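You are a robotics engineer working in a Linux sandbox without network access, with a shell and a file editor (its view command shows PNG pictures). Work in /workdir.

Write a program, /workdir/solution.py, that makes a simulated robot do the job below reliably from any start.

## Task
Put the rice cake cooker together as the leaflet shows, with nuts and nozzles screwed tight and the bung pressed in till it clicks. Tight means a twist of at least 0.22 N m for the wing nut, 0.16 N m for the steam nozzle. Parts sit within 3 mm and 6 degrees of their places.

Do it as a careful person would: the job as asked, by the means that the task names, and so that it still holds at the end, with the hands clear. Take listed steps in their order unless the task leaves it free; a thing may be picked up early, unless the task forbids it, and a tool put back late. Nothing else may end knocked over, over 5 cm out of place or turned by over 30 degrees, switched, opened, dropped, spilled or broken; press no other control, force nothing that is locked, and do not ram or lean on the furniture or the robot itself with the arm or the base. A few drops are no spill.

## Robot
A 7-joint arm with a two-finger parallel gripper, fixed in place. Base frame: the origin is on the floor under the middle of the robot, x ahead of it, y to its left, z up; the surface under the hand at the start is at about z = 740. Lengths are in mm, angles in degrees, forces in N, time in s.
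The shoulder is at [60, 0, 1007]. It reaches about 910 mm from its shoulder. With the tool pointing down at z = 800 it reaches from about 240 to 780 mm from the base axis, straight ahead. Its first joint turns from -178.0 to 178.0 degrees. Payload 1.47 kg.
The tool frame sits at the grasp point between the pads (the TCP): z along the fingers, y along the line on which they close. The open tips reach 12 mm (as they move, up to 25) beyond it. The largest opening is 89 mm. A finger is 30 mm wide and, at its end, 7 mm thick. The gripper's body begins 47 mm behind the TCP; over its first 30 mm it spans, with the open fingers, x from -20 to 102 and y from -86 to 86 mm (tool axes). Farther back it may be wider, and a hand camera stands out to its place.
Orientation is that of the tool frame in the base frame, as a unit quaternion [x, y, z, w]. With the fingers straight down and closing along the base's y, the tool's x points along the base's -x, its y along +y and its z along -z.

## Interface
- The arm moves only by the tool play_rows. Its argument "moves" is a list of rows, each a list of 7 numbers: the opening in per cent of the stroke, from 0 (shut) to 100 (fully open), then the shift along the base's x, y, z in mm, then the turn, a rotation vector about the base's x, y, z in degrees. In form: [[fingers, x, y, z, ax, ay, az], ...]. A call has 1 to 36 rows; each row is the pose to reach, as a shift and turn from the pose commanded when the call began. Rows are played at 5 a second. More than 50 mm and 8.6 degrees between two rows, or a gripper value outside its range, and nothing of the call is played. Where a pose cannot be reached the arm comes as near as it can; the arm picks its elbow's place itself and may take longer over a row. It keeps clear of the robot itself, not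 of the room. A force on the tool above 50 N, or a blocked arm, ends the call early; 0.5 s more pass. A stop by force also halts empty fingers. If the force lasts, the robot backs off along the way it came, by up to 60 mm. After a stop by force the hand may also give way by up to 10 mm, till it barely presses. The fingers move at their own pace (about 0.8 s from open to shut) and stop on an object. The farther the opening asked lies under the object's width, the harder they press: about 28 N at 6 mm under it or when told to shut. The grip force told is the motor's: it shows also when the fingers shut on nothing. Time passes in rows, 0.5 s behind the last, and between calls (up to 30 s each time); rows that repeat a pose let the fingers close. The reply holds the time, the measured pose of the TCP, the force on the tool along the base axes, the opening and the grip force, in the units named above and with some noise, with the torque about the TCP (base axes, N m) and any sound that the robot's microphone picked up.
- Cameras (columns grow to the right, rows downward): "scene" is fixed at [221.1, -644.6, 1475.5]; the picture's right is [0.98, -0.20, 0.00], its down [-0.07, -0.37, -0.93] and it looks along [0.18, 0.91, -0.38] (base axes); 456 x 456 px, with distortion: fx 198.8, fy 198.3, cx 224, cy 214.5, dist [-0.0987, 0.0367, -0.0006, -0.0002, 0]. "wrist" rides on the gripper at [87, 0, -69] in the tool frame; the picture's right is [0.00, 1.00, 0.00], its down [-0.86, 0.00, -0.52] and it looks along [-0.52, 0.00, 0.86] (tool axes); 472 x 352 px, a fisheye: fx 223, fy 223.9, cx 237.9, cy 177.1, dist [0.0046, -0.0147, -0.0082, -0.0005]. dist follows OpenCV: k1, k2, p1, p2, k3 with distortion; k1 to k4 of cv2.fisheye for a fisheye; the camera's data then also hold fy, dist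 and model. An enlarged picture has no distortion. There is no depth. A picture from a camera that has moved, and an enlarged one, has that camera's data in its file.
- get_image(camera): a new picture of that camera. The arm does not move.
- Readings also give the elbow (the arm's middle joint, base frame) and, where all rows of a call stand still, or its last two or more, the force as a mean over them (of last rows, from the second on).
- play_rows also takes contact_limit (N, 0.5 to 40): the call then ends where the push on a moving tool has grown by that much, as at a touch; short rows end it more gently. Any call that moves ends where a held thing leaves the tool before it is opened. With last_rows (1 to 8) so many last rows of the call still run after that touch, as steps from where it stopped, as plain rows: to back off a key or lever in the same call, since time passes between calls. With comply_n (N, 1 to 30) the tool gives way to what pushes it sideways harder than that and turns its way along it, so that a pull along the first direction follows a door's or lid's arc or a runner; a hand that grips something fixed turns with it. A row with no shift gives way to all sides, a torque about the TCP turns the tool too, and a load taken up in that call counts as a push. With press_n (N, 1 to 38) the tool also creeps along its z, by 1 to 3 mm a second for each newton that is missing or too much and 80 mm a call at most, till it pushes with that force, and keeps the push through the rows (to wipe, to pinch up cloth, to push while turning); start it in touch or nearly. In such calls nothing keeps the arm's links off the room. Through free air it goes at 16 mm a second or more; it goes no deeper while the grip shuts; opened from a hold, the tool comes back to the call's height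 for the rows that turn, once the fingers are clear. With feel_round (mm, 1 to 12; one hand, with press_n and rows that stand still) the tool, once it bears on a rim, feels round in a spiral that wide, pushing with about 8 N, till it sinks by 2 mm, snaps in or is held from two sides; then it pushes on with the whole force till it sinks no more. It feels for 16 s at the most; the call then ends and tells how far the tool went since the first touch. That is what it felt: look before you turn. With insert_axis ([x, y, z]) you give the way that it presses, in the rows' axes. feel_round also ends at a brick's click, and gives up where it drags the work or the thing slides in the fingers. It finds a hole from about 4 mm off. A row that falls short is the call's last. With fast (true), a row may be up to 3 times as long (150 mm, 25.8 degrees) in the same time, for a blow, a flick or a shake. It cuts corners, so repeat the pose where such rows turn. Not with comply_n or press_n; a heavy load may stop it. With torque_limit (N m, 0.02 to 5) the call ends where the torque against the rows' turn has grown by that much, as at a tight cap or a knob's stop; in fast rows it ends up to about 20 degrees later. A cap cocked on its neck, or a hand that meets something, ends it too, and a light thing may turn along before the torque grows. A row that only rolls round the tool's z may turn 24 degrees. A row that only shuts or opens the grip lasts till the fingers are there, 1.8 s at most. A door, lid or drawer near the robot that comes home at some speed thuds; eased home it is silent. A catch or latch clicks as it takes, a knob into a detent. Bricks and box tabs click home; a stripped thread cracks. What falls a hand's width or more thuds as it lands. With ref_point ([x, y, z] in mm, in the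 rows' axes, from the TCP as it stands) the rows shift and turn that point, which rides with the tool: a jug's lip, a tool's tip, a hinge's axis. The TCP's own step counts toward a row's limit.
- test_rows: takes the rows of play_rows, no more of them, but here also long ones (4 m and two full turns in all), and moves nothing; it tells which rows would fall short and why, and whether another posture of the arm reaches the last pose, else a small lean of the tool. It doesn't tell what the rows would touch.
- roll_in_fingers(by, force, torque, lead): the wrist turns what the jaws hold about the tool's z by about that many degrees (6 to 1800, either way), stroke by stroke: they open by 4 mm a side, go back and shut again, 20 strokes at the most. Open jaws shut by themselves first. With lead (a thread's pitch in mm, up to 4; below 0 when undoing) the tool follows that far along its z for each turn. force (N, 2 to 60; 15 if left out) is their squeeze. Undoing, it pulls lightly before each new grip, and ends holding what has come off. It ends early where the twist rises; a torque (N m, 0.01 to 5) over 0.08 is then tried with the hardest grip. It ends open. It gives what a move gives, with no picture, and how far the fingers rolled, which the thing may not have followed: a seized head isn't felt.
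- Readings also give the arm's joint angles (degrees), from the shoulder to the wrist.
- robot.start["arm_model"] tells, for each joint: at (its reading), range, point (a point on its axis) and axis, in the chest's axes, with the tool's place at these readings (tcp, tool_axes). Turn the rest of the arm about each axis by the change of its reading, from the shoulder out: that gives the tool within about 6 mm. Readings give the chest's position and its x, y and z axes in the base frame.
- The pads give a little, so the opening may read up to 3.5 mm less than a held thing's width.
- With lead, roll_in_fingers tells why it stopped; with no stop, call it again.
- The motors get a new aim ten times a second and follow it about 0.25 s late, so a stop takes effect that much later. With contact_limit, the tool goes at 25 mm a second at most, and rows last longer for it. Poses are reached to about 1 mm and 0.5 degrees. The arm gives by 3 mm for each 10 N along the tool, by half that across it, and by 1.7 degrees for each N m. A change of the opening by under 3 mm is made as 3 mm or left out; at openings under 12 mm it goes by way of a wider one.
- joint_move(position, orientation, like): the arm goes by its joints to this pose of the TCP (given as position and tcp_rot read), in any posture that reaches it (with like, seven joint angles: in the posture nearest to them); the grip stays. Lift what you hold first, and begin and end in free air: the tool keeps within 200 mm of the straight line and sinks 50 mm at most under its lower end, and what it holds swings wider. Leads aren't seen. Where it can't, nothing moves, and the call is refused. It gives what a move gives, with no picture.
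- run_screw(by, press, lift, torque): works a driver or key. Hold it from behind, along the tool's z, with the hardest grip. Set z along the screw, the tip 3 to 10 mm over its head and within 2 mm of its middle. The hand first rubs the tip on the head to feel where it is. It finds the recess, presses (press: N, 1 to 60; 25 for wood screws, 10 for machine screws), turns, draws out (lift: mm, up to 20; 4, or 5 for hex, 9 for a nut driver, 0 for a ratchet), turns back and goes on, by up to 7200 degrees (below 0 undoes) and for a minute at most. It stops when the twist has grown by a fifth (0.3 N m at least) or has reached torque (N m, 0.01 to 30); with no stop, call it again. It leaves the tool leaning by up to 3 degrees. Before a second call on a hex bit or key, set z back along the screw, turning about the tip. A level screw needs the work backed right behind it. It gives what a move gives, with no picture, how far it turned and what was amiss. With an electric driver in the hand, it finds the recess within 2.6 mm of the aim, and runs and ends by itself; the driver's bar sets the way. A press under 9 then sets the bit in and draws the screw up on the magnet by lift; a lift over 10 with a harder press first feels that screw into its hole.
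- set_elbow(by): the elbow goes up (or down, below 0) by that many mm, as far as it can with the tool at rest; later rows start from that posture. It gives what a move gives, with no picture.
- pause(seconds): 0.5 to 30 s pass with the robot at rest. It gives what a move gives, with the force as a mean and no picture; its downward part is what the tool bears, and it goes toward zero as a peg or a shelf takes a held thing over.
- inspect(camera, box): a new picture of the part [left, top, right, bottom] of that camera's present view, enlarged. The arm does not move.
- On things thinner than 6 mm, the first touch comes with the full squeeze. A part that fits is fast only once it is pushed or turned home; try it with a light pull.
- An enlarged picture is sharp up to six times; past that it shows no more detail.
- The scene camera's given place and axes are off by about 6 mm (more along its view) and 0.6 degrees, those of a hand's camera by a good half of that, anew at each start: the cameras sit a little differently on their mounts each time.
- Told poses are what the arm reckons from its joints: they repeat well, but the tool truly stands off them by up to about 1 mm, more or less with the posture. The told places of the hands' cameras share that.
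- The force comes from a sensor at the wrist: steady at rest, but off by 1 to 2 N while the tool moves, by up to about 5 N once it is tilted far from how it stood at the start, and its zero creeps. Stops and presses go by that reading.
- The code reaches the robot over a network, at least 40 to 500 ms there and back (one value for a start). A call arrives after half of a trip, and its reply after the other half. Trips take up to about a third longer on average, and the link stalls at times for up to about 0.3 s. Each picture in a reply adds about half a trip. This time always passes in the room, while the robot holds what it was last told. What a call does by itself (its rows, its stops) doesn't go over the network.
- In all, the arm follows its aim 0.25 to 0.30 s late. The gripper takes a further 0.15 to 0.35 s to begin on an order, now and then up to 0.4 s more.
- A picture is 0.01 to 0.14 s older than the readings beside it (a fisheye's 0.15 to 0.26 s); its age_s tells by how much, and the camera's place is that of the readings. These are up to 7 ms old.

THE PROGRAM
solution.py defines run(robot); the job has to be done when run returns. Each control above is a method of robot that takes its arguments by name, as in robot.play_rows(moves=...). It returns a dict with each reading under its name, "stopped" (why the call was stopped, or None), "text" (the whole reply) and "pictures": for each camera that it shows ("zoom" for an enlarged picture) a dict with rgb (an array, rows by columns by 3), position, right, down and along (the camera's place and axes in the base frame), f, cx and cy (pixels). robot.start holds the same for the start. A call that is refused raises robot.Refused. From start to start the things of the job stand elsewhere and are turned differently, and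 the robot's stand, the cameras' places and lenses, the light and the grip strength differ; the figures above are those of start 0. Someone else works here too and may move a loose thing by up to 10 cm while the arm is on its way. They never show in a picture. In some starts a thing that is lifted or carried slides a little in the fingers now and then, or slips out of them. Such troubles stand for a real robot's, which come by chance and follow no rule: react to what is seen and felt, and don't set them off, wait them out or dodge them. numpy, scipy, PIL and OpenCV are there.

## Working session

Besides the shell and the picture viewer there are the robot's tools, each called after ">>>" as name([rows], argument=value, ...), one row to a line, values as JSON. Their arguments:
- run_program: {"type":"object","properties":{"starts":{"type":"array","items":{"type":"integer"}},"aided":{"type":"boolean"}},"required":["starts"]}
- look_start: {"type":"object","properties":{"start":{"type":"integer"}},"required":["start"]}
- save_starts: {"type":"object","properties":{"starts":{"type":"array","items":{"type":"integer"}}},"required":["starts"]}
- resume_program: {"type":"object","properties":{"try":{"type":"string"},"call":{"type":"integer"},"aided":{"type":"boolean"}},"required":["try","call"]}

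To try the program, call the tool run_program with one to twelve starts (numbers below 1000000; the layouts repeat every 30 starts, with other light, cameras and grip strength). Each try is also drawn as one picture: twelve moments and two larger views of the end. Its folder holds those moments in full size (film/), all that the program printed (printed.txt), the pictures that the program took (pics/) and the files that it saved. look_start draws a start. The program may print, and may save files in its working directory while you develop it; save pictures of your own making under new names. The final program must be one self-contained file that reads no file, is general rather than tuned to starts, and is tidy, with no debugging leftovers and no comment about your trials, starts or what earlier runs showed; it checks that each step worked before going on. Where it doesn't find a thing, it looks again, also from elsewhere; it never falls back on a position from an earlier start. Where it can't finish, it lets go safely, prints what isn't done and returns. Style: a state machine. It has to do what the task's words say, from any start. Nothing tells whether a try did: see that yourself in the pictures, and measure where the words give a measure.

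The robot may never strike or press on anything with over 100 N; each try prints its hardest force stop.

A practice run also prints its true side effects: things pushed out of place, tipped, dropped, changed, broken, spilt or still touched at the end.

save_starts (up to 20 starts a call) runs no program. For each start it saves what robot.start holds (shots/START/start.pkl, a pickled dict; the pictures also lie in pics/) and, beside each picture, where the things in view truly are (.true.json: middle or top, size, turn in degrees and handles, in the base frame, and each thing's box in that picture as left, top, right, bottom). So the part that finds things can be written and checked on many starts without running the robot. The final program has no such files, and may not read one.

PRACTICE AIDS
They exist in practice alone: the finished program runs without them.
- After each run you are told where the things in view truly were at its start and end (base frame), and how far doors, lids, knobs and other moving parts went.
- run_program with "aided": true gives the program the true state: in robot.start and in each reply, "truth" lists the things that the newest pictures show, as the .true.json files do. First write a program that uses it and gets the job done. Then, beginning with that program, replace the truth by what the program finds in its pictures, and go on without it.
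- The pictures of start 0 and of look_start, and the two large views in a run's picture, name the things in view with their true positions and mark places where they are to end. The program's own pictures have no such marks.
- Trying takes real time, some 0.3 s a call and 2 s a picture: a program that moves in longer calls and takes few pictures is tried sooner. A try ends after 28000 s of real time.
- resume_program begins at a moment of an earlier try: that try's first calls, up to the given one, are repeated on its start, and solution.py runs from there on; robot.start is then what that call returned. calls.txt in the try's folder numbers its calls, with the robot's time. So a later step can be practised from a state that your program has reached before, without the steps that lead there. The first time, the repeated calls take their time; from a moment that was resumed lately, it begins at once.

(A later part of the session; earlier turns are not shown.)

```bash
cd /workdir; cat src/a_geom.py src/b_parts.py
```

```text
"""Puts the rice cake cooker together: plate, ring, lid, wing nuts, nozzles, bung, tubes.

Lengths are in mm and angles in degrees. A pose is a 4 x 4 matrix in the base frame.
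"""
import functools
import itertools

import cv2
import numpy as np
from scipy.optimize import least_squares
from scipy.spatial.transform import Rotation

TABLE = 740.0
SHOULDER = np.array([60.0, 0.0, 1007.0])
WIDEST_AZIMUTH = 105  # Farther round, the arm meets the robot's mast.
X, Y, Z = np.eye(3)


class Trouble(Exception):
    """A step did not go as planned."""


# ---------------------------------------------------------------- geometry

def unit(v):
    v = np.asarray(v, float)
    return v / np.linalg.norm(v)


def wrap(angle, period=360):
    return (angle + period / 2) % period - period / 2


def heading(angle):
    return np.array([np.cos(np.radians(angle)), np.sin(np.radians(angle)), 0.0])


def bearing(v):
    return float(np.degrees(np.arctan2(v[1], v[0])))


def polar(azimuth, radius, z):
    """A point given round the shoulder's axis."""
    return heading(azimuth) * radius + [SHOULDER[0], SHOULDER[1], z]


def azimuth_of(point):
    return bearing(point - SHOULDER)


def flat(v):
    return float(np.hypot(v[0], v[1]))


def shift(v):
    pose = np.eye(4)
    pose[:3, 3] = v
    return pose


def turn(axis, angle=1.0):
    """The pose turned by angle times the length of axis."""
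    pose = np.eye(4)
    pose[:3, :3] = cv2.Rodrigues(np.radians(angle) * np.asarray(axis, float))[0]
    return pose


def turn_about(point, axis, angle=1.0):
    return shift(point) @ turn(axis, angle) @ shift(-np.asarray(point, float))


def inverse(pose):
    return np.linalg.inv(pose)


def apply(pose, points):
    return np.asarray(points, float) @ pose[:3, :3].T + pose[:3, 3]


def place_of(pose):
    return pose[:3, 3].copy()


def rotation_between(a, b):
    """The rotation vector, in base axes, that takes pose a to pose b."""
    return Rotation.from_matrix(b[:3, :3] @ a[:3, :3].T).as_rotvec(degrees=True)


def alike(a, b, distance, angle):
    return np.linalg.norm(a[:3, 3] - b[:3, 3]) < distance and np.linalg.norm(rotation_between(a, b)) < angle


def angle_between(u, v):
    return float(np.degrees(np.arccos(np.clip(unit(u) @ unit(v), -1, 1))))


def tool_pose(point, camera_side, lean=0.0, toward=0.0):
    """Fingers down at point, camera on that side, then leant so that the tips point toward a bearing."""
    return shift(point) @ turn(heading(toward - 90), lean) @ turn(Z, camera_side) @ turn(X, 180)


def circle(centre, radius, count):
    angles = np.linspace(0, 2 * np.pi, count, endpoint=False)
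    return np.asarray(centre, float) + radius * np.c_[np.cos(angles), np.sin(angles), 0 * angles]


class Kinematics:
    """The arm as seven joint axes, from the model that the robot tells."""

    def __init__(self, start):
        model, chest = start["arm_model"], np.array(start["chest position"], float)
        self.rest = np.array(model["at"], float)
        self.limits = np.array(model["range"], float) + np.outer([4, 4, 4, 0, 4, 4, 4], [1, -1])
        self.limits[0] = -WIDEST_AZIMUTH - 3, WIDEST_AZIMUTH + 3
        self.points = np.array(model["point"], float) + chest
        self.axes = np.array([unit(axis) for axis in model["axis"]])
        self.tool = shift(np.array(model["tcp"]) + chest)
        self.tool[:3, :3] = Rotation.from_matrix(np.array(model["tool_axes"]).T).as_matrix()

    def forward(self, joints):
        """The tool's pose, and a point and the direction of each joint axis."""
        rotation, offset, points, axes = np.eye(3), np.zeros(3), [], []
        for point, axis, angle in zip(self.points, self.axes, np.radians(joints - self.rest)):
            points.append(rotation @ point + offset)
            axes.append(rotation @ axis)
            rotation = rotation @ cv2.Rodrigues(axis * angle)[0]
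            offset = points[-1] - rotation @ point
        pose = shift(offset)
        pose[:3, :3] = rotation
        return pose @ self.tool, np.array(points), np.array(axes)

    def solve(self, goal, seed=None):
        """Joint angles for the goal, with the elbow up and every joint in its range, or None."""
        if np.linalg.norm(apply(goal, [0, 0, -247]) - SHOULDER) > 730:
            return None
        joints = np.array([azimuth_of(place_of(goal)), 10, 0, 70, 0, 60, 0] if seed is None else seed, float)
        if seed is None:
            joints[6] = rotation_between(self.forward(joints)[0], goal) @ -Z
        for step in range(40):
            pose, points, axes = self.forward(joints)
            error = np.r_[(goal[:3, 3] - pose[:3, 3]) / 300, cv2.Rodrigues(goal[:3, :3] @ pose[:3, :3].T)[0].ravel()]
            swing = -np.radians(joints[2]) * 0.7 * (seed is None and step < 20)
            if np.linalg.norm(error) < 5e-4 and abs(swing) < 0.01:
                return joints if ((joints > self.limits[:, 0]) & (joints < self.limits[:, 1])).all() else None
            jacobian = np.vstack([np.cross(axes, pose[:3, 3] - points).T / 300, axes.T])
            back = jacobian.T @ np.linalg.inv(jacobian @ jacobian.T + 1e-4 * np.eye(6))
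            change = back @ error + (np.eye(7) - back @ jacobian)[:, 2] * swing
            joints = joints + np.degrees(change) * min(1, 0.5 / np.abs(change).max())
            joints[[4, 6]] = wrap(joints[[4, 6]])
        return None


# ---------------------------------------------------------------- the parts and the hand

def turned(*profile, at=(0, 0)):
    """Points of a convex solid of revolution, from (radius, height) pairs."""
    return np.vstack([circle([*at, z], r, 36 if r > 30 else 20) for r, z in profile])


def block(xs, ys, zs, step=1000):
    """Points on the faces of a box."""
    grids = [np.linspace(min(a), max(a), int(np.ceil(np.ptp(a) / step)) + 1) for a in (xs, ys, zs)]
    points = np.stack(np.meshgrid(*grids), -1).reshape(-1, 3)
    return points[((points == points.min(0)) | (points == points.max(0))).any(1)]


def rim(radius, z, at=(0, 0)):
    """A round edge, as rows of a point and a tangent."""
    spokes = circle([0, 0, 0], 1, int(12 + radius))
    return np.c_[spokes * radius + [*at, z], np.cross(Z, spokes)]


def ridge(a, b, count):
    """A straight edge, as rows of a point and a tangent."""
    a, b = np.array(a, float), np.array(b, float)
    return np.c_[a + (np.arange(count)[:, None] + 0.5) / count * (b - a), np.tile(unit(b - a), (count, 1))]


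def ears(half_width, reach, z):
    return [edge for s in (-1, 1) for edge in (
        ridge([-half_width + 2, s * reach, z], [half_width - 2, s * reach, z], 6),
        ridge([-half_width, s * 91, z], [-half_width, s * (reach - 2), z], 6),
        ridge([half_width, s * 91, z], [half_width, s * (reach - 2), z], 6))]


class Kind:
    """A part's shape, in a frame with the origin under its middle and z up.

    solids are convex pieces, rims are sharp edges seen from above, outlined picks the
    solids whose silhouettes count as edges, marks are the round patches (tone, inner radius,
    outer radius, height) that give it away, tilts are the ways it can rest, and period is
    the turn after which it looks the same (0 for a round part).
    """

    def __init__(self, name, marks, solids, rims=(), outlined=slice(None), tilts=(0,), period=0):
        self.name, self.marks, self.solids, self.period = name, marks, solids, period
        self.rims = np.vstack([np.zeros((0, 6)), *rims])
        self.outlined = solids[outlined]
        self.points = np.vstack(solids)
        self.middle = np.array([0, 0, self.points[:, 2].max() / 2])
        self.radius = np.linalg.norm(self.points - self.middle, axis=1).max()
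        self.tilts = tilts

    def resting(self, point, yaw=0.0, tilt=0.0):
        """Its pose on the table with its middle over point; if it lies, its top points along yaw."""
        pose = turn(Z, yaw) @ turn(Y, tilt) @ shift(-self.middle)
        return shift([point[0], point[1], TABLE - apply(pose, self.points)[:, 2].min()]) @ pose


WING = [(8.3, 3.5), (17, 8), (19.7, 15.7), (17, 22.5), (11.2, 21.3), (7, 11)]
STUDS = [(0, -100), (0, 100)]
SPIGOTS = [(0, 0), (-50, 0), (50, 0)]
FILLER = (-112, 0)

DRUM = Kind(
    "drum", [("grey", 68, 86, 99)],
    [*(turned((3.8, 107), (3.8, 119), at=at) for at in STUDS), turned((72, 0), (72, 96)), turned((86, 96), (86, 100)),
     *(block((-11, 11), (s * 88, s * 110), (94, 98)) for s in (-1, 1)), turned((14, 55), (14, 99), at=FILLER),
     block((-100, -72), (-8, 8), (55, 75)), *(block((72, 120), (0, s * 32), (60, 85)) for s in (-1, 1))],
    [rim(86, 99.3), rim(68, 103), rim(14, 99, FILLER), rim(8.5, 99, FILLER), *ears(11, 110, 98)],
    slice(0, 2), period=360)
PLATE = Kind(
    "splash plate", [("grey", 15, 65, 32)],
    [turned((9.7, 77), (9.7, 92)), turned((2.8, 32), (2.8, 77)), turned((65, 0), (65, 32))],
    [rim(65, 32)], slice(0, 2))
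RING = Kind("sealing ring", [("red", 70, 85, 8)], [turned((85, 0), (85, 8))], [rim(85, 8), rim(70, 8)], slice(0, 0))
LID = Kind(
    "lid", [("grey", 0, 86, 4)],
    [*(turned((11, 12), (11, 22.7), at=at) for at in SPIGOTS), *(turned((5.7, 23), (5.7, 30), at=at) for at in SPIGOTS),
     turned((86, 0), (86, 3)), turned((70, 3), (50, 8), (20, 11)),
     *(block((-13, 13), (s * 86, s * 112), (0, 3)) for s in (-1, 1))],
    [rim(86, 3), *ears(13, 112, 3), *(rim(4.4, 3, at) for at in STUDS), *(rim(2.5, 30, at) for at in SPIGOTS)],
    slice(0, 3), period=180)
NUT = Kind(
    "wing nut", [("grey", 0, 15, 10)],
    [turned((8.5, 0), (8.5, 11)), *(np.array([(x, s * r, z) for r, z in WING for x in (-2.2, 2.2)]) for s in (-1, 1))],
    tilts=(0, 90), period=180)
NOZZLE = Kind(
    "steam nozzle", [("brass", 0, 13, 12)],
    [turned((13, 0), (13, 13.5)), turned((9.5, 13.5), (9.5, 30), (5.7, 40))], tilts=(0, 101.5))
BUNG = Kind(
    "bung", [("tan", 0, 12, 24)],
    [turned((8.5, 0), (8.5, 12)), turned((13, 12), (13, 27), (10, 30))], tilts=(0, 90))
TUBE = Kind(
    "bamboo tube", [("purple", 0, 16, 55), ("tan", 8, 16, 110)],
    [turned((14.5, 0), (14.5, 110))], [rim(14.5, 110), rim(10, 110)], tilts=(0, 90))
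SEARCH_ORDER = (RING, PLATE, LID, TUBE, NOZZLE, BUNG, NUT)


class Thing:
    """A part where it is believed to be."""

    def __init__(self, kind, pose):
        self.kind, self.pose = kind, pose

    @property
    def middle(self):
        return apply(self.pose, self.kind.middle)

    @property
    def tilt(self):
        return angle_between(self.pose[:3, 2], Z)

    @property
    def yaw(self):
        return bearing(self.pose[:3, 1]) - 90

    def solids(self):
        return [apply(self.pose, solid) for solid in self.kind.solids]

    def posts(self):
        """Upright cylinders round its solids, as rows of x, y, radius, bottom, top."""
        rows = []
        for points in self.solids():
            low, high = points.min(0), points.max(0)
            centre = (low + high)[:2] / 2
            rows.append([*centre, np.linalg.norm(points[:, :2] - centre, axis=1).max(), low[2], high[2]])
        return np.array(rows)


class Leaflet:
    """The card that leans back on the table; its frame has x along the foot and y toward the back."""
    HALF_WIDTH, HEIGHT, LEAN_BACK, DEPTH = 210, 266, 134, 193

    def __init__(self, pose):
        self.pose = pose

    def solids(self):
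        side = [(0, 0), (self.LEAN_BACK, self.HEIGHT), (self.DEPTH, 0)]
        return [apply(self.pose, [(s * self.HALF_WIDTH, y, z) for y, z in side for s in (-1, 1)])]

    def distances(self, points):
        x, y, z = apply(inverse(self.pose), points).T
        face = (z * self.LEAN_BACK - y * self.HEIGHT) / np.hypot(self.LEAN_BACK, self.HEIGHT)
        return np.max([np.abs(x) - self.HALF_WIDTH, face, z - self.HEIGHT], axis=0)


CAMERA_PLACE = np.array([87.0, 0.0, -69.0])
CAMERA_AXIS = unit([-0.5174, 0.0, 0.8558])
STROKE = 88.8


def finger_reach(opening):
    """How far the tips stand beyond the TCP."""
    return float(np.interp(opening, [0, 20, 40, 60, 75, STROKE], [24.3, 25, 24, 21, 17, 12]))


def finger_solids(opening):
    tip, inner = finger_reach(opening), opening / 2
    return [solid for s in (-1, 1) for solid in (
        block((-15, 15), (s * inner, s * (inner + 7)), (tip - 13, tip), 7.5),
        block((-15, 15), (s * inner, s * (inner + 14)), (tip - 36, tip - 13), 8),
        block((-15, 15), (s * inner, s * (inner + 24)), (tip - 52, tip - 36), 10),
        block((-18, 18), (s * inner, s * (inner + 38)), (tip - 85, tip - 52), 12))]


BODY_SOLIDS = [block((-25, 25), (-52, 52), (-75, -45), 13), block((-38, 38), (-52, 52), (-150, -75), 15),
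               block((-57, -33), (-18, 18), (-118, -78), 12)]
CAMERA_SOLIDS = [block((76, 110), (-15, 15), (-98, -62), 12), block((38, 96), (-12, 12), (-150, -98), 13)]


@functools.lru_cache
def hand_points(opening):
    return np.vstack(finger_solids(opening) + BODY_SOLIDS + CAMERA_SOLIDS)
```

```bash
cd /workdir; cat src/c_vision.py
```

```text
# ---------------------------------------------------------------- pictures

def ramp(values, low, high):
    return np.clip((values - low) / (high - low), 0, 1)


def log_tones(rgb):
    """Per pixel: warmth (red against green), yellowness and brightness, all as logarithms."""
    red, green, blue = cv2.split(np.log(cv2.GaussianBlur(rgb.astype(np.float32), (0, 0), 0.8) + 6))
    return np.dstack([red - green + 0.35 * (blue - green), green - blue, green])


def white_point(rgb):
    """The warmth and yellowness that this camera gives to grey things."""
    tones = log_tones(rgb)
    tones, white = tones[tones[..., 2] > 4.2][:, :2], np.array([0.01, 0.07])
    for width in (0.13, 0.07, 0.07):
        white = np.median(tones[(np.abs(tones - white) < (width, 0.22)).all(axis=1)], axis=0)
    return white


class Lens:
    """What is learnt about the wrist camera: how it sits on its mount, and its colour cast."""

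    def __init__(self, start):
        shot = start["pictures"]["wrist"]
        self.focus, self.centre = shot["f"], np.array([shot["cx"], shot["cy"]])
        self.size = np.array(shot["rgb"].shape[1::-1])
        self.white = white_point(shot["rgb"])
        self.mount = np.zeros(6)
        tool = shift(start["position"])
        tool[:3, :3] = Rotation.from_quat(start["tcp_rot"]).as_matrix()
        self.on_tool = inverse(tool) @ camera_pose(shot)

    def box(self, tool, points):
        """The square of the fisheye's view that takes in these points, as far as it can."""
        low, high = np.zeros(2), self.size * (1, 0.9)
        if points is not None:
            x, y, z = apply(inverse(tool @ self.on_tool), points).T
            spread = np.hypot(x, y) + 1e-9
            pixels = self.centre + np.c_[x, y] * (self.focus * np.arctan2(spread, z) / spread)[:, None]
            low, high = np.maximum(pixels.min(0), 0), np.minimum(pixels.max(0), self.size)
        half = np.clip((high - low).max() / 2, 40, 150)
        centre = np.clip((low + high) / 2, half, self.size - half)
        return [int(v) for v in (*(centre - half), *(centre + half))]


def camera_pose(shot):
    pose = shift(shot["position"])
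    pose[:3, :3] = Rotation.from_matrix(np.array([shot["right"], shot["down"], shot["along"]]).T).as_matrix()
    return pose


def nudge(values):
    """A small change of pose: three shifts, then a rotation vector."""
    return shift(values[:3]) @ turn(values[3:])


class Picture:
    """An enlarged wrist picture, split into the tones of the parts."""

    def __init__(self, shot, lens, opening):
        self.lens, self.told = lens, camera_pose(shot)
        self.tool = self.told @ inverse(lens.on_tool)
        self.matrix = np.array([[shot["f"], 0, shot["cx"]], [0, shot["f"], shot["cy"]], [0, 0, 1]])
        self.rgb = shot["rgb"]
        self.smooth = cv2.GaussianBlur(np.sqrt(self.rgb.astype(np.float32) * 255), (0, 0), 0.8)
        warm, yellow, light = cv2.split(log_tones(self.rgb))
        warm, yellow = warm - lens.white[0], yellow - lens.white[1]
        wood = ramp(warm, 0.06, 0.13) * ramp(-warm, -0.44, -0.36) * ramp(yellow, -0.06, 0.02) * ramp(-yellow, -1.05, -0.85)
        light -= np.median(light[wood > 0.9]) if wood.mean() > 0.05 else 4.4
        wood *= ramp(light, -1.2, -0.8)
        self.tones = {
            "wood": wood,
            "other": 1 - wood,
            "grey": ramp(-warm, -0.12, -0.06) * ramp(-yellow, -0.24, -0.14) * ramp(light, -0.9, -0.4),
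            "red": ramp(warm, 0.38, 0.5) * ramp(yellow, -0.1, 0),
            "brass": np.maximum(ramp(-warm, -0.17, -0.1) * ramp(yellow, 0.3, 0.45), ramp(yellow, 0.85, 1.05)),
            "tan": ramp(-warm, -0.14, -0.08) * ramp(yellow, 0.12, 0.2) * ramp(-yellow, -0.6, -0.45) * ramp(light, 0, 0.3),
            "purple": ramp(warm, 0.08, 0.16) * ramp(-yellow, 0.05, 0.2) * ramp(light, -1.7, -1.3)}
        self.tones = {name: layer.astype(np.float32) for name, layer in self.tones.items()}
        self.fingers = self.cover([apply(self.tool, solid) for solid in finger_solids(opening) + BODY_SOLIDS], 3)

    @property
    def camera(self):
        return self.told @ nudge(self.lens.mount)

    def project(self, points, camera=None):
        seen = apply(inverse(self.camera if camera is None else camera), points)
        return (seen / np.maximum(seen[:, 2:], 5) @ self.matrix.T)[:, :2]

    def cover(self, solids, margin):
        """1 where the solids, grown by margin mm, are seen."""
        mask = np.zeros(self.rgb.shape[:2], np.uint8)
        for points in solids:
            depths = apply(inverse(self.camera), points)[:, 2]
            if (depths > 10).sum() > 2:
                hull = cv2.convexHull(np.round(self.project(points[depths > 10])).astype(np.int32))
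                cv2.fillConvexPoly(mask, hull, 1)
                cv2.polylines(mask, [hull], True, 1, 1 + int(2 * margin * self.matrix[0, 0] / max(depths.mean(), 80)))
        return mask

    def open_view(self, others, margin=3):
        """1 where neither the hand nor those things are in the picture."""
        solids = [solid for thing in others for solid in thing.solids()]
        return 1 - (self.fingers | self.cover(solids, margin)).astype(np.float32)

    def from_above(self, layer, grid, height):
        """The layer laid onto a level grid at that height, and 0 off the picture."""
        plane = np.array([[grid.cell, 0, grid.corner[0]], [0, grid.cell, grid.corner[1]], [0, 0, height], [0, 0, 1]])
        seen = inverse(self.camera)[:3] @ plane
        columns, rows = grid.size
        ahead = seen[2, 0] * np.arange(columns) + seen[2, 1] * np.arange(rows)[:, None] + seen[2, 2] > 0
        flags = cv2.INTER_LINEAR | cv2.WARP_INVERSE_MAP
        return cv2.warpPerspective(layer, self.matrix @ seen, grid.size, flags=flags) * ahead

    def find_edges(self, points, tangents, reach):
        """The nearest strong edge across each point, within reach pixels: places, normals, strengths."""
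        pixels = self.project(points)
        along = self.project(points + 0.1 * tangents) - pixels
        along /= np.linalg.norm(along, axis=1, keepdims=True) + 1e-12
        normals = np.c_[along[:, 1], -along[:, 0]]
        offsets = np.arange(-reach - 1, reach + 1.01, 0.5)
        line = pixels[:, None] + offsets[:, None] * normals[:, None]
        profile = sum(cv2.remap(self.smooth, (line + k * along[:, None]).astype(np.float32), None, cv2.INTER_LINEAR,
                                borderMode=cv2.BORDER_REPLICATE) for k in (-1.5, 0, 1.5)) / 3
        slope = np.linalg.norm(profile[:, 2:] - profile[:, :-2], axis=2)
        before, middle, after, offsets = slope[:, :-2], slope[:, 1:-1], slope[:, 2:], offsets[2:-2]
        peaks = middle * (middle >= after) * (middle > before)
        best = np.arange(len(points)), np.argmax(peaks * np.exp(-(offsets / reach) ** 2), axis=1)
        curve = np.minimum(before[best] - 2 * middle[best] + after[best], -1e-6)
        found = offsets[best[1]] + np.clip(0.25 * (before[best] - after[best]) / curve, -0.5, 0.5)
        return pixels + found[:, None] * normals, normals, peaks[best]


class Grid:
    """Square cells on a level plane."""

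    def __init__(self, centre, half_sizes, cell):
        counts = np.ceil(np.broadcast_to(half_sizes, 2) / cell).astype(int)
        self.cell, self.size = cell, tuple(int(n) for n in 2 * counts + 1)
        self.corner = np.asarray(centre[:2], float) - counts * cell

    def cells(self, points):
        return (np.asarray(points)[..., :2] - self.corner) / self.cell

    def peak(self, scores):
        _, score, _, cell = cv2.minMaxLoc(scores)
        return score, np.array([*(self.corner + np.array(cell) * self.cell), TABLE])

    def annulus(self, inner, outer):
        steps = np.arange(-int(outer / self.cell), int(outer / self.cell) + 1) * self.cell
        radii = np.hypot(steps, steps[:, None])
        kernel = ((radii >= inner) & (radii <= outer)).astype(np.float32)
        return kernel / kernel.sum()


def correlate(layer, kernel):
    return cv2.filter2D(layer, -1, kernel, borderType=cv2.BORDER_CONSTANT)


# ---------------------------------------------------------------- fitting shapes to pictures

def in_sight(points, eye, posts):
    """Whether the line from each point to the eye passes all the posts."""
    if not len(posts):
        return np.ones(len(points), bool)
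    way = eye - points
    centre = posts[:, :2] - points[:, None, :2]
    enter = np.maximum((posts[:, 3] + 0.3 - points[:, 2:]) / way[:, 2:], 0)
    leave = np.minimum((posts[:, 4] - 1.2 - points[:, 2:]) / way[:, 2:], 1)
    nearest = np.einsum("pqk,pk->pq", centre, way[:, :2]) / (way[:, :2] ** 2).sum(1, keepdims=True).clip(1e-6)
    gaps = np.linalg.norm(np.clip(nearest, enter, leave)[..., None] * way[:, None, :2] - centre, axis=2)
    return ~((enter < leave) & (gaps < posts[:, 2] - 0.5)).any(1)


def outline(picture, solids):
    """The solids' joint silhouette, as rows of a point and a tangent."""
    corners = [picture.project(points).astype(np.float32) for points in solids]
    orders = [cv2.convexHull(pixels, returnPoints=False).ravel() for pixels in corners]
    hulls = [pixels[order] for pixels, order in zip(corners, orders)]
    rows = [np.zeros((0, 6))]
    for points, order, own in zip(solids, orders, hulls):
        for a, b in zip(points[order], np.roll(points[order], -1, axis=0)):
            edge = ridge(a, b, max(1, int(np.linalg.norm(b - a) / 2)))
            rows.append(edge[[all(hull is own or cv2.pointPolygonTest(hull, tuple(pixel), True) < -1.5 for hull in hulls)
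                              for pixel in picture.project(edge[:, :3])]])
    return np.vstack(rows)


def visible_edges(picture, things, others):
    """The things' edges that the picture should show, and their share of all edges."""
    eye, shown, total = place_of(picture.camera), [], 0
    for thing in things:
        rims = thing.kind.rims if thing.tilt < 45 else thing.kind.rims[:0]
        rims = np.c_[apply(thing.pose, rims[:, :3]), rims[:, 3:] @ thing.pose[:3, :3].T]
        edges = np.vstack([rims, outline(picture, [apply(thing.pose, solid) for solid in thing.kind.outlined])])
        posts = [other.posts() for other in [*things, *others] if other is not thing]
        shown.append(edges[in_sight(edges[:, :3], eye, np.vstack([np.zeros((0, 5)), *posts]))])
        total += len(edges)
    edges = np.vstack(shown)
    columns, rows = np.round(picture.project(edges[:, :3])).astype(int).T
    height, width = picture.fingers.shape
    inside = (columns > 3) & (columns < width - 4) & (rows > 3) & (rows < height - 4)
    edges = edges[inside][picture.fingers[rows[inside], columns[inside]] == 0]
    return edges, len(edges) / total


def fit_edges(pictures, things, others, spreads, reaches=(4, 2.5, 1.5, 1), frame=None, calibrate=False):
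    """Moves the things, as one body, onto their edges in the pictures.

    spreads says how far they may move along and round each axis of frame; reaches are the
    search widths in mm. With calibrate the camera's mount is fitted too. Returns the share
    of the visible edge points that found an edge, and how many these were.
    """
    lens = pictures[0].lens
    frame = shift(things[0].middle) if frame is None else frame
    spreads = np.r_[spreads, np.array([4, 4, 8, 0.5, 0.5, 0.5]) * calibrate]
    free, values = spreads > 0, np.zeros(12)
    poses, mount = [thing.pose for thing in things], lens.mount

    def motion(values):
        return frame @ nudge(values[:6]) @ inverse(frame)

    def misses(chosen):
        trial = values.copy()
        trial[free] = chosen
        move = motion(trial) @ inverse(motion(values))
        return np.concatenate([0.3 * chosen / spreads[free]] + [
            ((picture.project(apply(move, points), picture.told @ nudge(mount + trial[6:])) - found) * normals).sum(1) / scale
            for picture, points, found, normals, scale in matches])

    for reach in reaches:
        matches, expected = [], 0
        for picture in pictures:
            edges, _ = visible_edges(picture, things, others)
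            if len(edges):
                scale = picture.matrix[0, 0] / np.linalg.norm(edges[:, :3].mean(0) - place_of(picture.camera))
                found, normals, strengths = picture.find_edges(edges[:, :3], edges[:, 3:], max(2.0, reach * scale))
                strong = strengths > 4
                matches.append((picture, edges[strong, :3], found[strong], normals[strong], scale))
                expected += len(edges)
        if sum(len(match[1]) for match in matches) < 12:
            return 0.0, 0
        result = least_squares(misses, values[free], loss="cauchy", f_scale=reach / 4, max_nfev=12)
        values[free] = result.x
        lens.mount = mount + values[6:]
        for thing, pose in zip(things, poses):
            thing.pose = motion(values) @ pose
    hits = int((np.abs(result.fun[free.sum():]) < 0.6 * reaches[-1]).sum())
    return hits / expected, hits


ON_TABLE = (10, 10, 0, 0, 0, 15)


def fit_held(picture, thing):
    """The held thing, fitted anew from several ways that it may have slid in the fingers, and its share of edges."""
    kind, grip = thing.kind, picture.tool @ shift(Z * 18)
    spreads = (4, 0.3, 4, 3 if kind is RING else 0.3, 6, 8 if kind in (LID, RING) else 0)
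    slides = [(0, 0, 0, 0, 0, 0), (0, 0, 4, 0, 0, 0), (0, 0, 2, 0, 6, 0), (0, 0, 2, 0, -6, 0)]
    slides += [(0, 0, 0, 0, 0, yaw) for yaw in (-10, -5, 5, 10) if kind is LID]
    fits = []
    for slide in slides:
        seen = Thing(kind, grip @ nudge(slide) @ inverse(grip) @ thing.pose)
        share, _ = fit_edges([picture], [seen], [], spreads, (4, 2.5, 1.5, 1) if kind.radius > 60 else (2.5, 1.5, 1), grip)
        fits.append((share + 0.05 * (not fits), seen))
    return max(fits, key=lambda fit: fit[0])


def evidence(picture, kind):
    """How much each pixel looks like a small part of that kind."""
    if kind is TUBE:
        return picture.tones["other"] * (1 - picture.tones["grey"])
    return np.maximum(picture.tones[kind.marks[0][0]], 0.5 * picture.tones["other"])


def match_silhouette(pictures, kind, point, reach, others):
    """The resting pose within reach of point whose silhouette suits the pictures best, and its score."""
    grid, best = Grid(point, reach + 1.6 * kind.radius + 8, 1.0), (-1.0, None)
    stencil = Grid(point, 1.6 * kind.radius + 6, 1.0)
    within = grid.cells(point)
    near = np.hypot(np.arange(grid.size[0]) - within[0], np.arange(grid.size[1])[:, None] - within[1]) <= reach
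    views = [(picture, evidence(picture, kind) - 0.4, picture.open_view(others)) for picture in pictures]
    for tilt in kind.tilts:
        height = apply(kind.resting(point, 0, tilt), kind.middle)[2]
        layers = [(place_of(picture.camera), picture.from_above(layer * seen, grid, height),
                   picture.from_above(seen, grid, height)) for picture, layer, seen in views]
        period = kind.period if tilt % 180 == 0 else 360
        for yaw in np.arange(0, max(period, 1), 10):
            solids = Thing(kind, kind.resting(point, yaw, tilt)).solids()
            total, weight = 0, 0
            for eye, layer, seen in layers:
                mask = np.zeros(stencil.size[::-1], np.uint8)
                for points in solids:
                    shadow = eye + (points - eye) * (eye[2] - height) / (eye[2] - points[:, 2:])
                    cv2.fillConvexPoly(mask, cv2.convexHull(np.round(16 * stencil.cells(shadow) - 0.5).astype(np.int32)), 1, shift=4)
                inside = mask.astype(np.float32)
                band = cv2.dilate(inside, cv2.getStructuringElement(cv2.MORPH_ELLIPSE, (11, 11))) - inside
                total = total + correlate(layer, inside / inside.sum() - band / band.sum())
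                weight = weight + correlate(seen, (inside / inside.sum() + band / band.sum()) / 2)
            score, found = grid.peak(total / np.maximum(weight, 0.8) * near)
            if score > best[0]:
                best = score, Thing(kind, kind.resting(found, yaw, tilt))
    return best


def match_yaw(pictures, things):
    """Turns the things round the first one's axis until its ears, filler and handle show."""
    first = things[0]
    ends = [(0, s * y, 3 if first.kind is LID else 98) for s in (-1, 1) for y in (94, 98, 102, 106)]
    spots = np.array([(x + dx, y, z) for x, y, z in ends for dx in (-8, 0, 8)], float)
    if first.kind is DRUM:
        spots = np.vstack([spots, circle([*FILLER, 99], 11, 20)])
    views = [(picture, picture.tones["grey"] - picture.tones["wood"], picture.open_view([])) for picture in pictures]

    def score(yaw):
        total = 0
        for picture, layer, seen in views:
            for side, weight in ((0, 1), (-14, -0.5), (14, -0.5)):
                pixels = picture.project(apply(first.pose @ turn(Z, yaw + side), spots)).astype(np.float32)[None]
                total += weight * cv2.remap(layer * seen, pixels, None, cv2.INTER_LINEAR).sum()
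        return total

    move = turn_about(place_of(first.pose), Z, max(np.arange(0, first.kind.period, 2), key=score))
    for thing in things:
        thing.pose = move @ thing.pose


# ---------------------------------------------------------------- the table as a whole

TABLE_GRID = Grid((350, 0), (750, 1100), 3.0)


def mosaic(pictures, tone, height, others=()):
    """The tone on a level plane, averaged over the pictures, and how well each cell was seen."""
    total = weight = 0
    for picture in pictures:
        rows, columns = np.indices(picture.fingers.shape)
        rays = np.dstack([columns, rows, np.ones_like(rows)]) @ (picture.camera[:3, :3] @ inverse(picture.matrix)).T
        steep = (np.clip(-rays[..., 2] / np.linalg.norm(rays, axis=2), 0, 1) ** 4).astype(np.float32)
        seen = picture.open_view(others, 6) * steep
        total = total + picture.from_above(picture.tones[tone] * seen, TABLE_GRID, height)
        weight = weight + picture.from_above(seen, TABLE_GRID, height)
    return total / np.maximum(weight, 0.1), weight


def table_top(pictures):
    """The cells of the table, whatever stands on it."""
    wood = (mosaic(pictures, "wood", TABLE)[0] > 0.6).astype(np.uint8)
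    wood = cv2.morphologyEx(wood, cv2.MORPH_OPEN, np.ones((3, 3), np.uint8))
    broad = cv2.morphologyEx(wood, cv2.MORPH_OPEN, np.ones((9, 9), np.uint8))
    count, labels, stats, _ = cv2.connectedComponentsWithStats(cv2.dilate(broad, np.ones((41, 41), np.uint8)))
    if count < 2:
        raise Trouble("the table is not in view")
    cells = cv2.findNonZero(broad * (labels == 1 + np.argmax(stats[1:, cv2.CC_STAT_AREA])))
    top = np.zeros_like(wood)
    cv2.fillConvexPoly(top, cv2.convexHull(cells), 1)
    return top


class Floor:
    """All that lies beyond the table's edges, as strips level with the table."""

    def __init__(self, top):
        cells = cv2.approxPolyDP(cv2.convexHull(cv2.findNonZero(top)), 1, True)[:, 0]
        corners = np.c_[cells * TABLE_GRID.cell + TABLE_GRID.corner, np.full(len(cells), TABLE)]
        self.strips = []
        for a, b in zip(corners, np.roll(corners, -1, axis=0)):
            out = np.cross(unit(b - a), Z)
            out *= np.sign(out @ (a - corners.mean(0)))
            self.strips.append(np.array([p + out * d for p in np.linspace(a, b, 25) for d in (2, 60, 120)]))

    def solids(self):
        return self.strips


def find_leaflet(pictures):
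    """The leaflet, by its foot: a straight pale edge with wood before it and at both ends."""
    coarse = [cv2.resize(mosaic(pictures, tone, TABLE)[0], None, fx=0.5, fy=0.5, interpolation=cv2.INTER_AREA)
              for tone in ("grey", "wood")]
    cell, half = 2 * TABLE_GRID.cell, Leaflet.HALF_WIDTH
    steps = np.arange(-46, 47) * cell
    rows, columns = np.indices(coarse[0].shape)
    places = np.dstack([columns, rows]) * cell + TABLE_GRID.corner + cell / 4
    best = 0.0, None
    for yaw in np.arange(-180, 180, 3):
        along, back = heading(yaw)[:2], heading(yaw + 90)[:2]
        x, y = (steps * way[0] + steps[:, None] * way[1] for way in (along, back))
        patches = ((np.abs(x) < half) & (y > 0) & (y < 36), (np.abs(x) < half) & (y < 0) & (y > -36),
                   (np.abs(np.abs(x) - half - 30) < 25) & (np.abs(y) < 15))
        card, before, ends = (patch.astype(np.float32) / patch.sum() for patch in patches)
        scores = (correlate(coarse[0], card) + correlate(coarse[1], before + ends)) / 3
        _, score, _, (column, row) = cv2.minMaxLoc(scores * ((places - SHOULDER[:2]) @ back > 400))
        if score > best[0]:
            best = score, Leaflet(shift([*places[row, column], TABLE]) @ turn(Z, yaw))
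    return best[1] if best[0] > 0.78 else None


def find_disc(pictures, kind, foot, others, top):
    """The best place for a big round part with its foot at that height, and its score."""
    tone, inner, outer, height = kind.marks[0]
    scores = correlate(mosaic(pictures, tone, foot + height, others)[0], TABLE_GRID.annulus(inner + 2, outer - 2))
    scores -= correlate(mosaic(pictures, tone, foot + height)[0], TABLE_GRID.annulus(outer + 4, outer + 16))
    return TABLE_GRID.peak(scores * top)


def best_views(pictures, point, others, count=2):
    """The pictures that show the point most nearly from above."""
    def merit(picture):
        pixels = picture.project(circle(point, 25, 12)).astype(np.float32)[None]
        share = cv2.remap(picture.open_view(others), pixels, None, cv2.INTER_NEAREST).mean()
        return share * unit(place_of(picture.camera) - point)[2] ** 3

    merits = [merit(picture) for picture in pictures]
    return [pictures[k] for k in np.argsort(merits)[::-1][:count] if merits[k] >= 0.5 * max(merits)]


def find_small(pictures, kind, count, others, top):
    """Up to count small parts of a kind: blobs of its tone, checked by their silhouettes."""
    scores, found = 0, []
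    for tone, inner, outer, height in kind.marks:
        layer = mosaic(pictures, tone, TABLE + height, others)[0]
        blob = correlate(layer, TABLE_GRID.annulus(inner, outer)) - correlate(layer, TABLE_GRID.annulus(outer + 12, outer + 24))
        scores = scores + blob.clip(0) * top
    for _ in range(count + 3):
        score, point = TABLE_GRID.peak(scores)
        if score < 0.06:
            break
        cv2.circle(scores, tuple(int(c) for c in np.round(TABLE_GRID.cells(point))), int(30 / TABLE_GRID.cell), 0, -1)
        views = best_views(pictures, point + kind.middle, others)
        found.append(match_silhouette(views, kind, point, 30 if kind is TUBE else 12, others))
    kept = []
    for score, thing in sorted(found, key=lambda pair: -pair[0]):
        if score > (0.45 if kind is TUBE else 0.55) and all(flat(thing.middle - other.middle) > 22 for other in kept):
            kept.append(thing)
    return kept[:count]


def find_loose(pictures, counts, others, top):
    """The loose parts on the table, the big ones first, each masking the search for the next."""
    found = []
    for kind, count in counts.items():
        if kind is NOZZLE:
            others = [*others, Floor(top)]
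        if count and kind in (RING, LID, PLATE):
            score, point = find_disc(pictures, kind, TABLE, others + found, top)
            if score > 0.6:
                found.append(Thing(kind, kind.resting(point)))
                if kind.period:
                    match_yaw(best_views(pictures, point, [], 3), found[-1:])
        elif count:
            found += find_small(pictures, kind, count, others + found, top)
    return found
```

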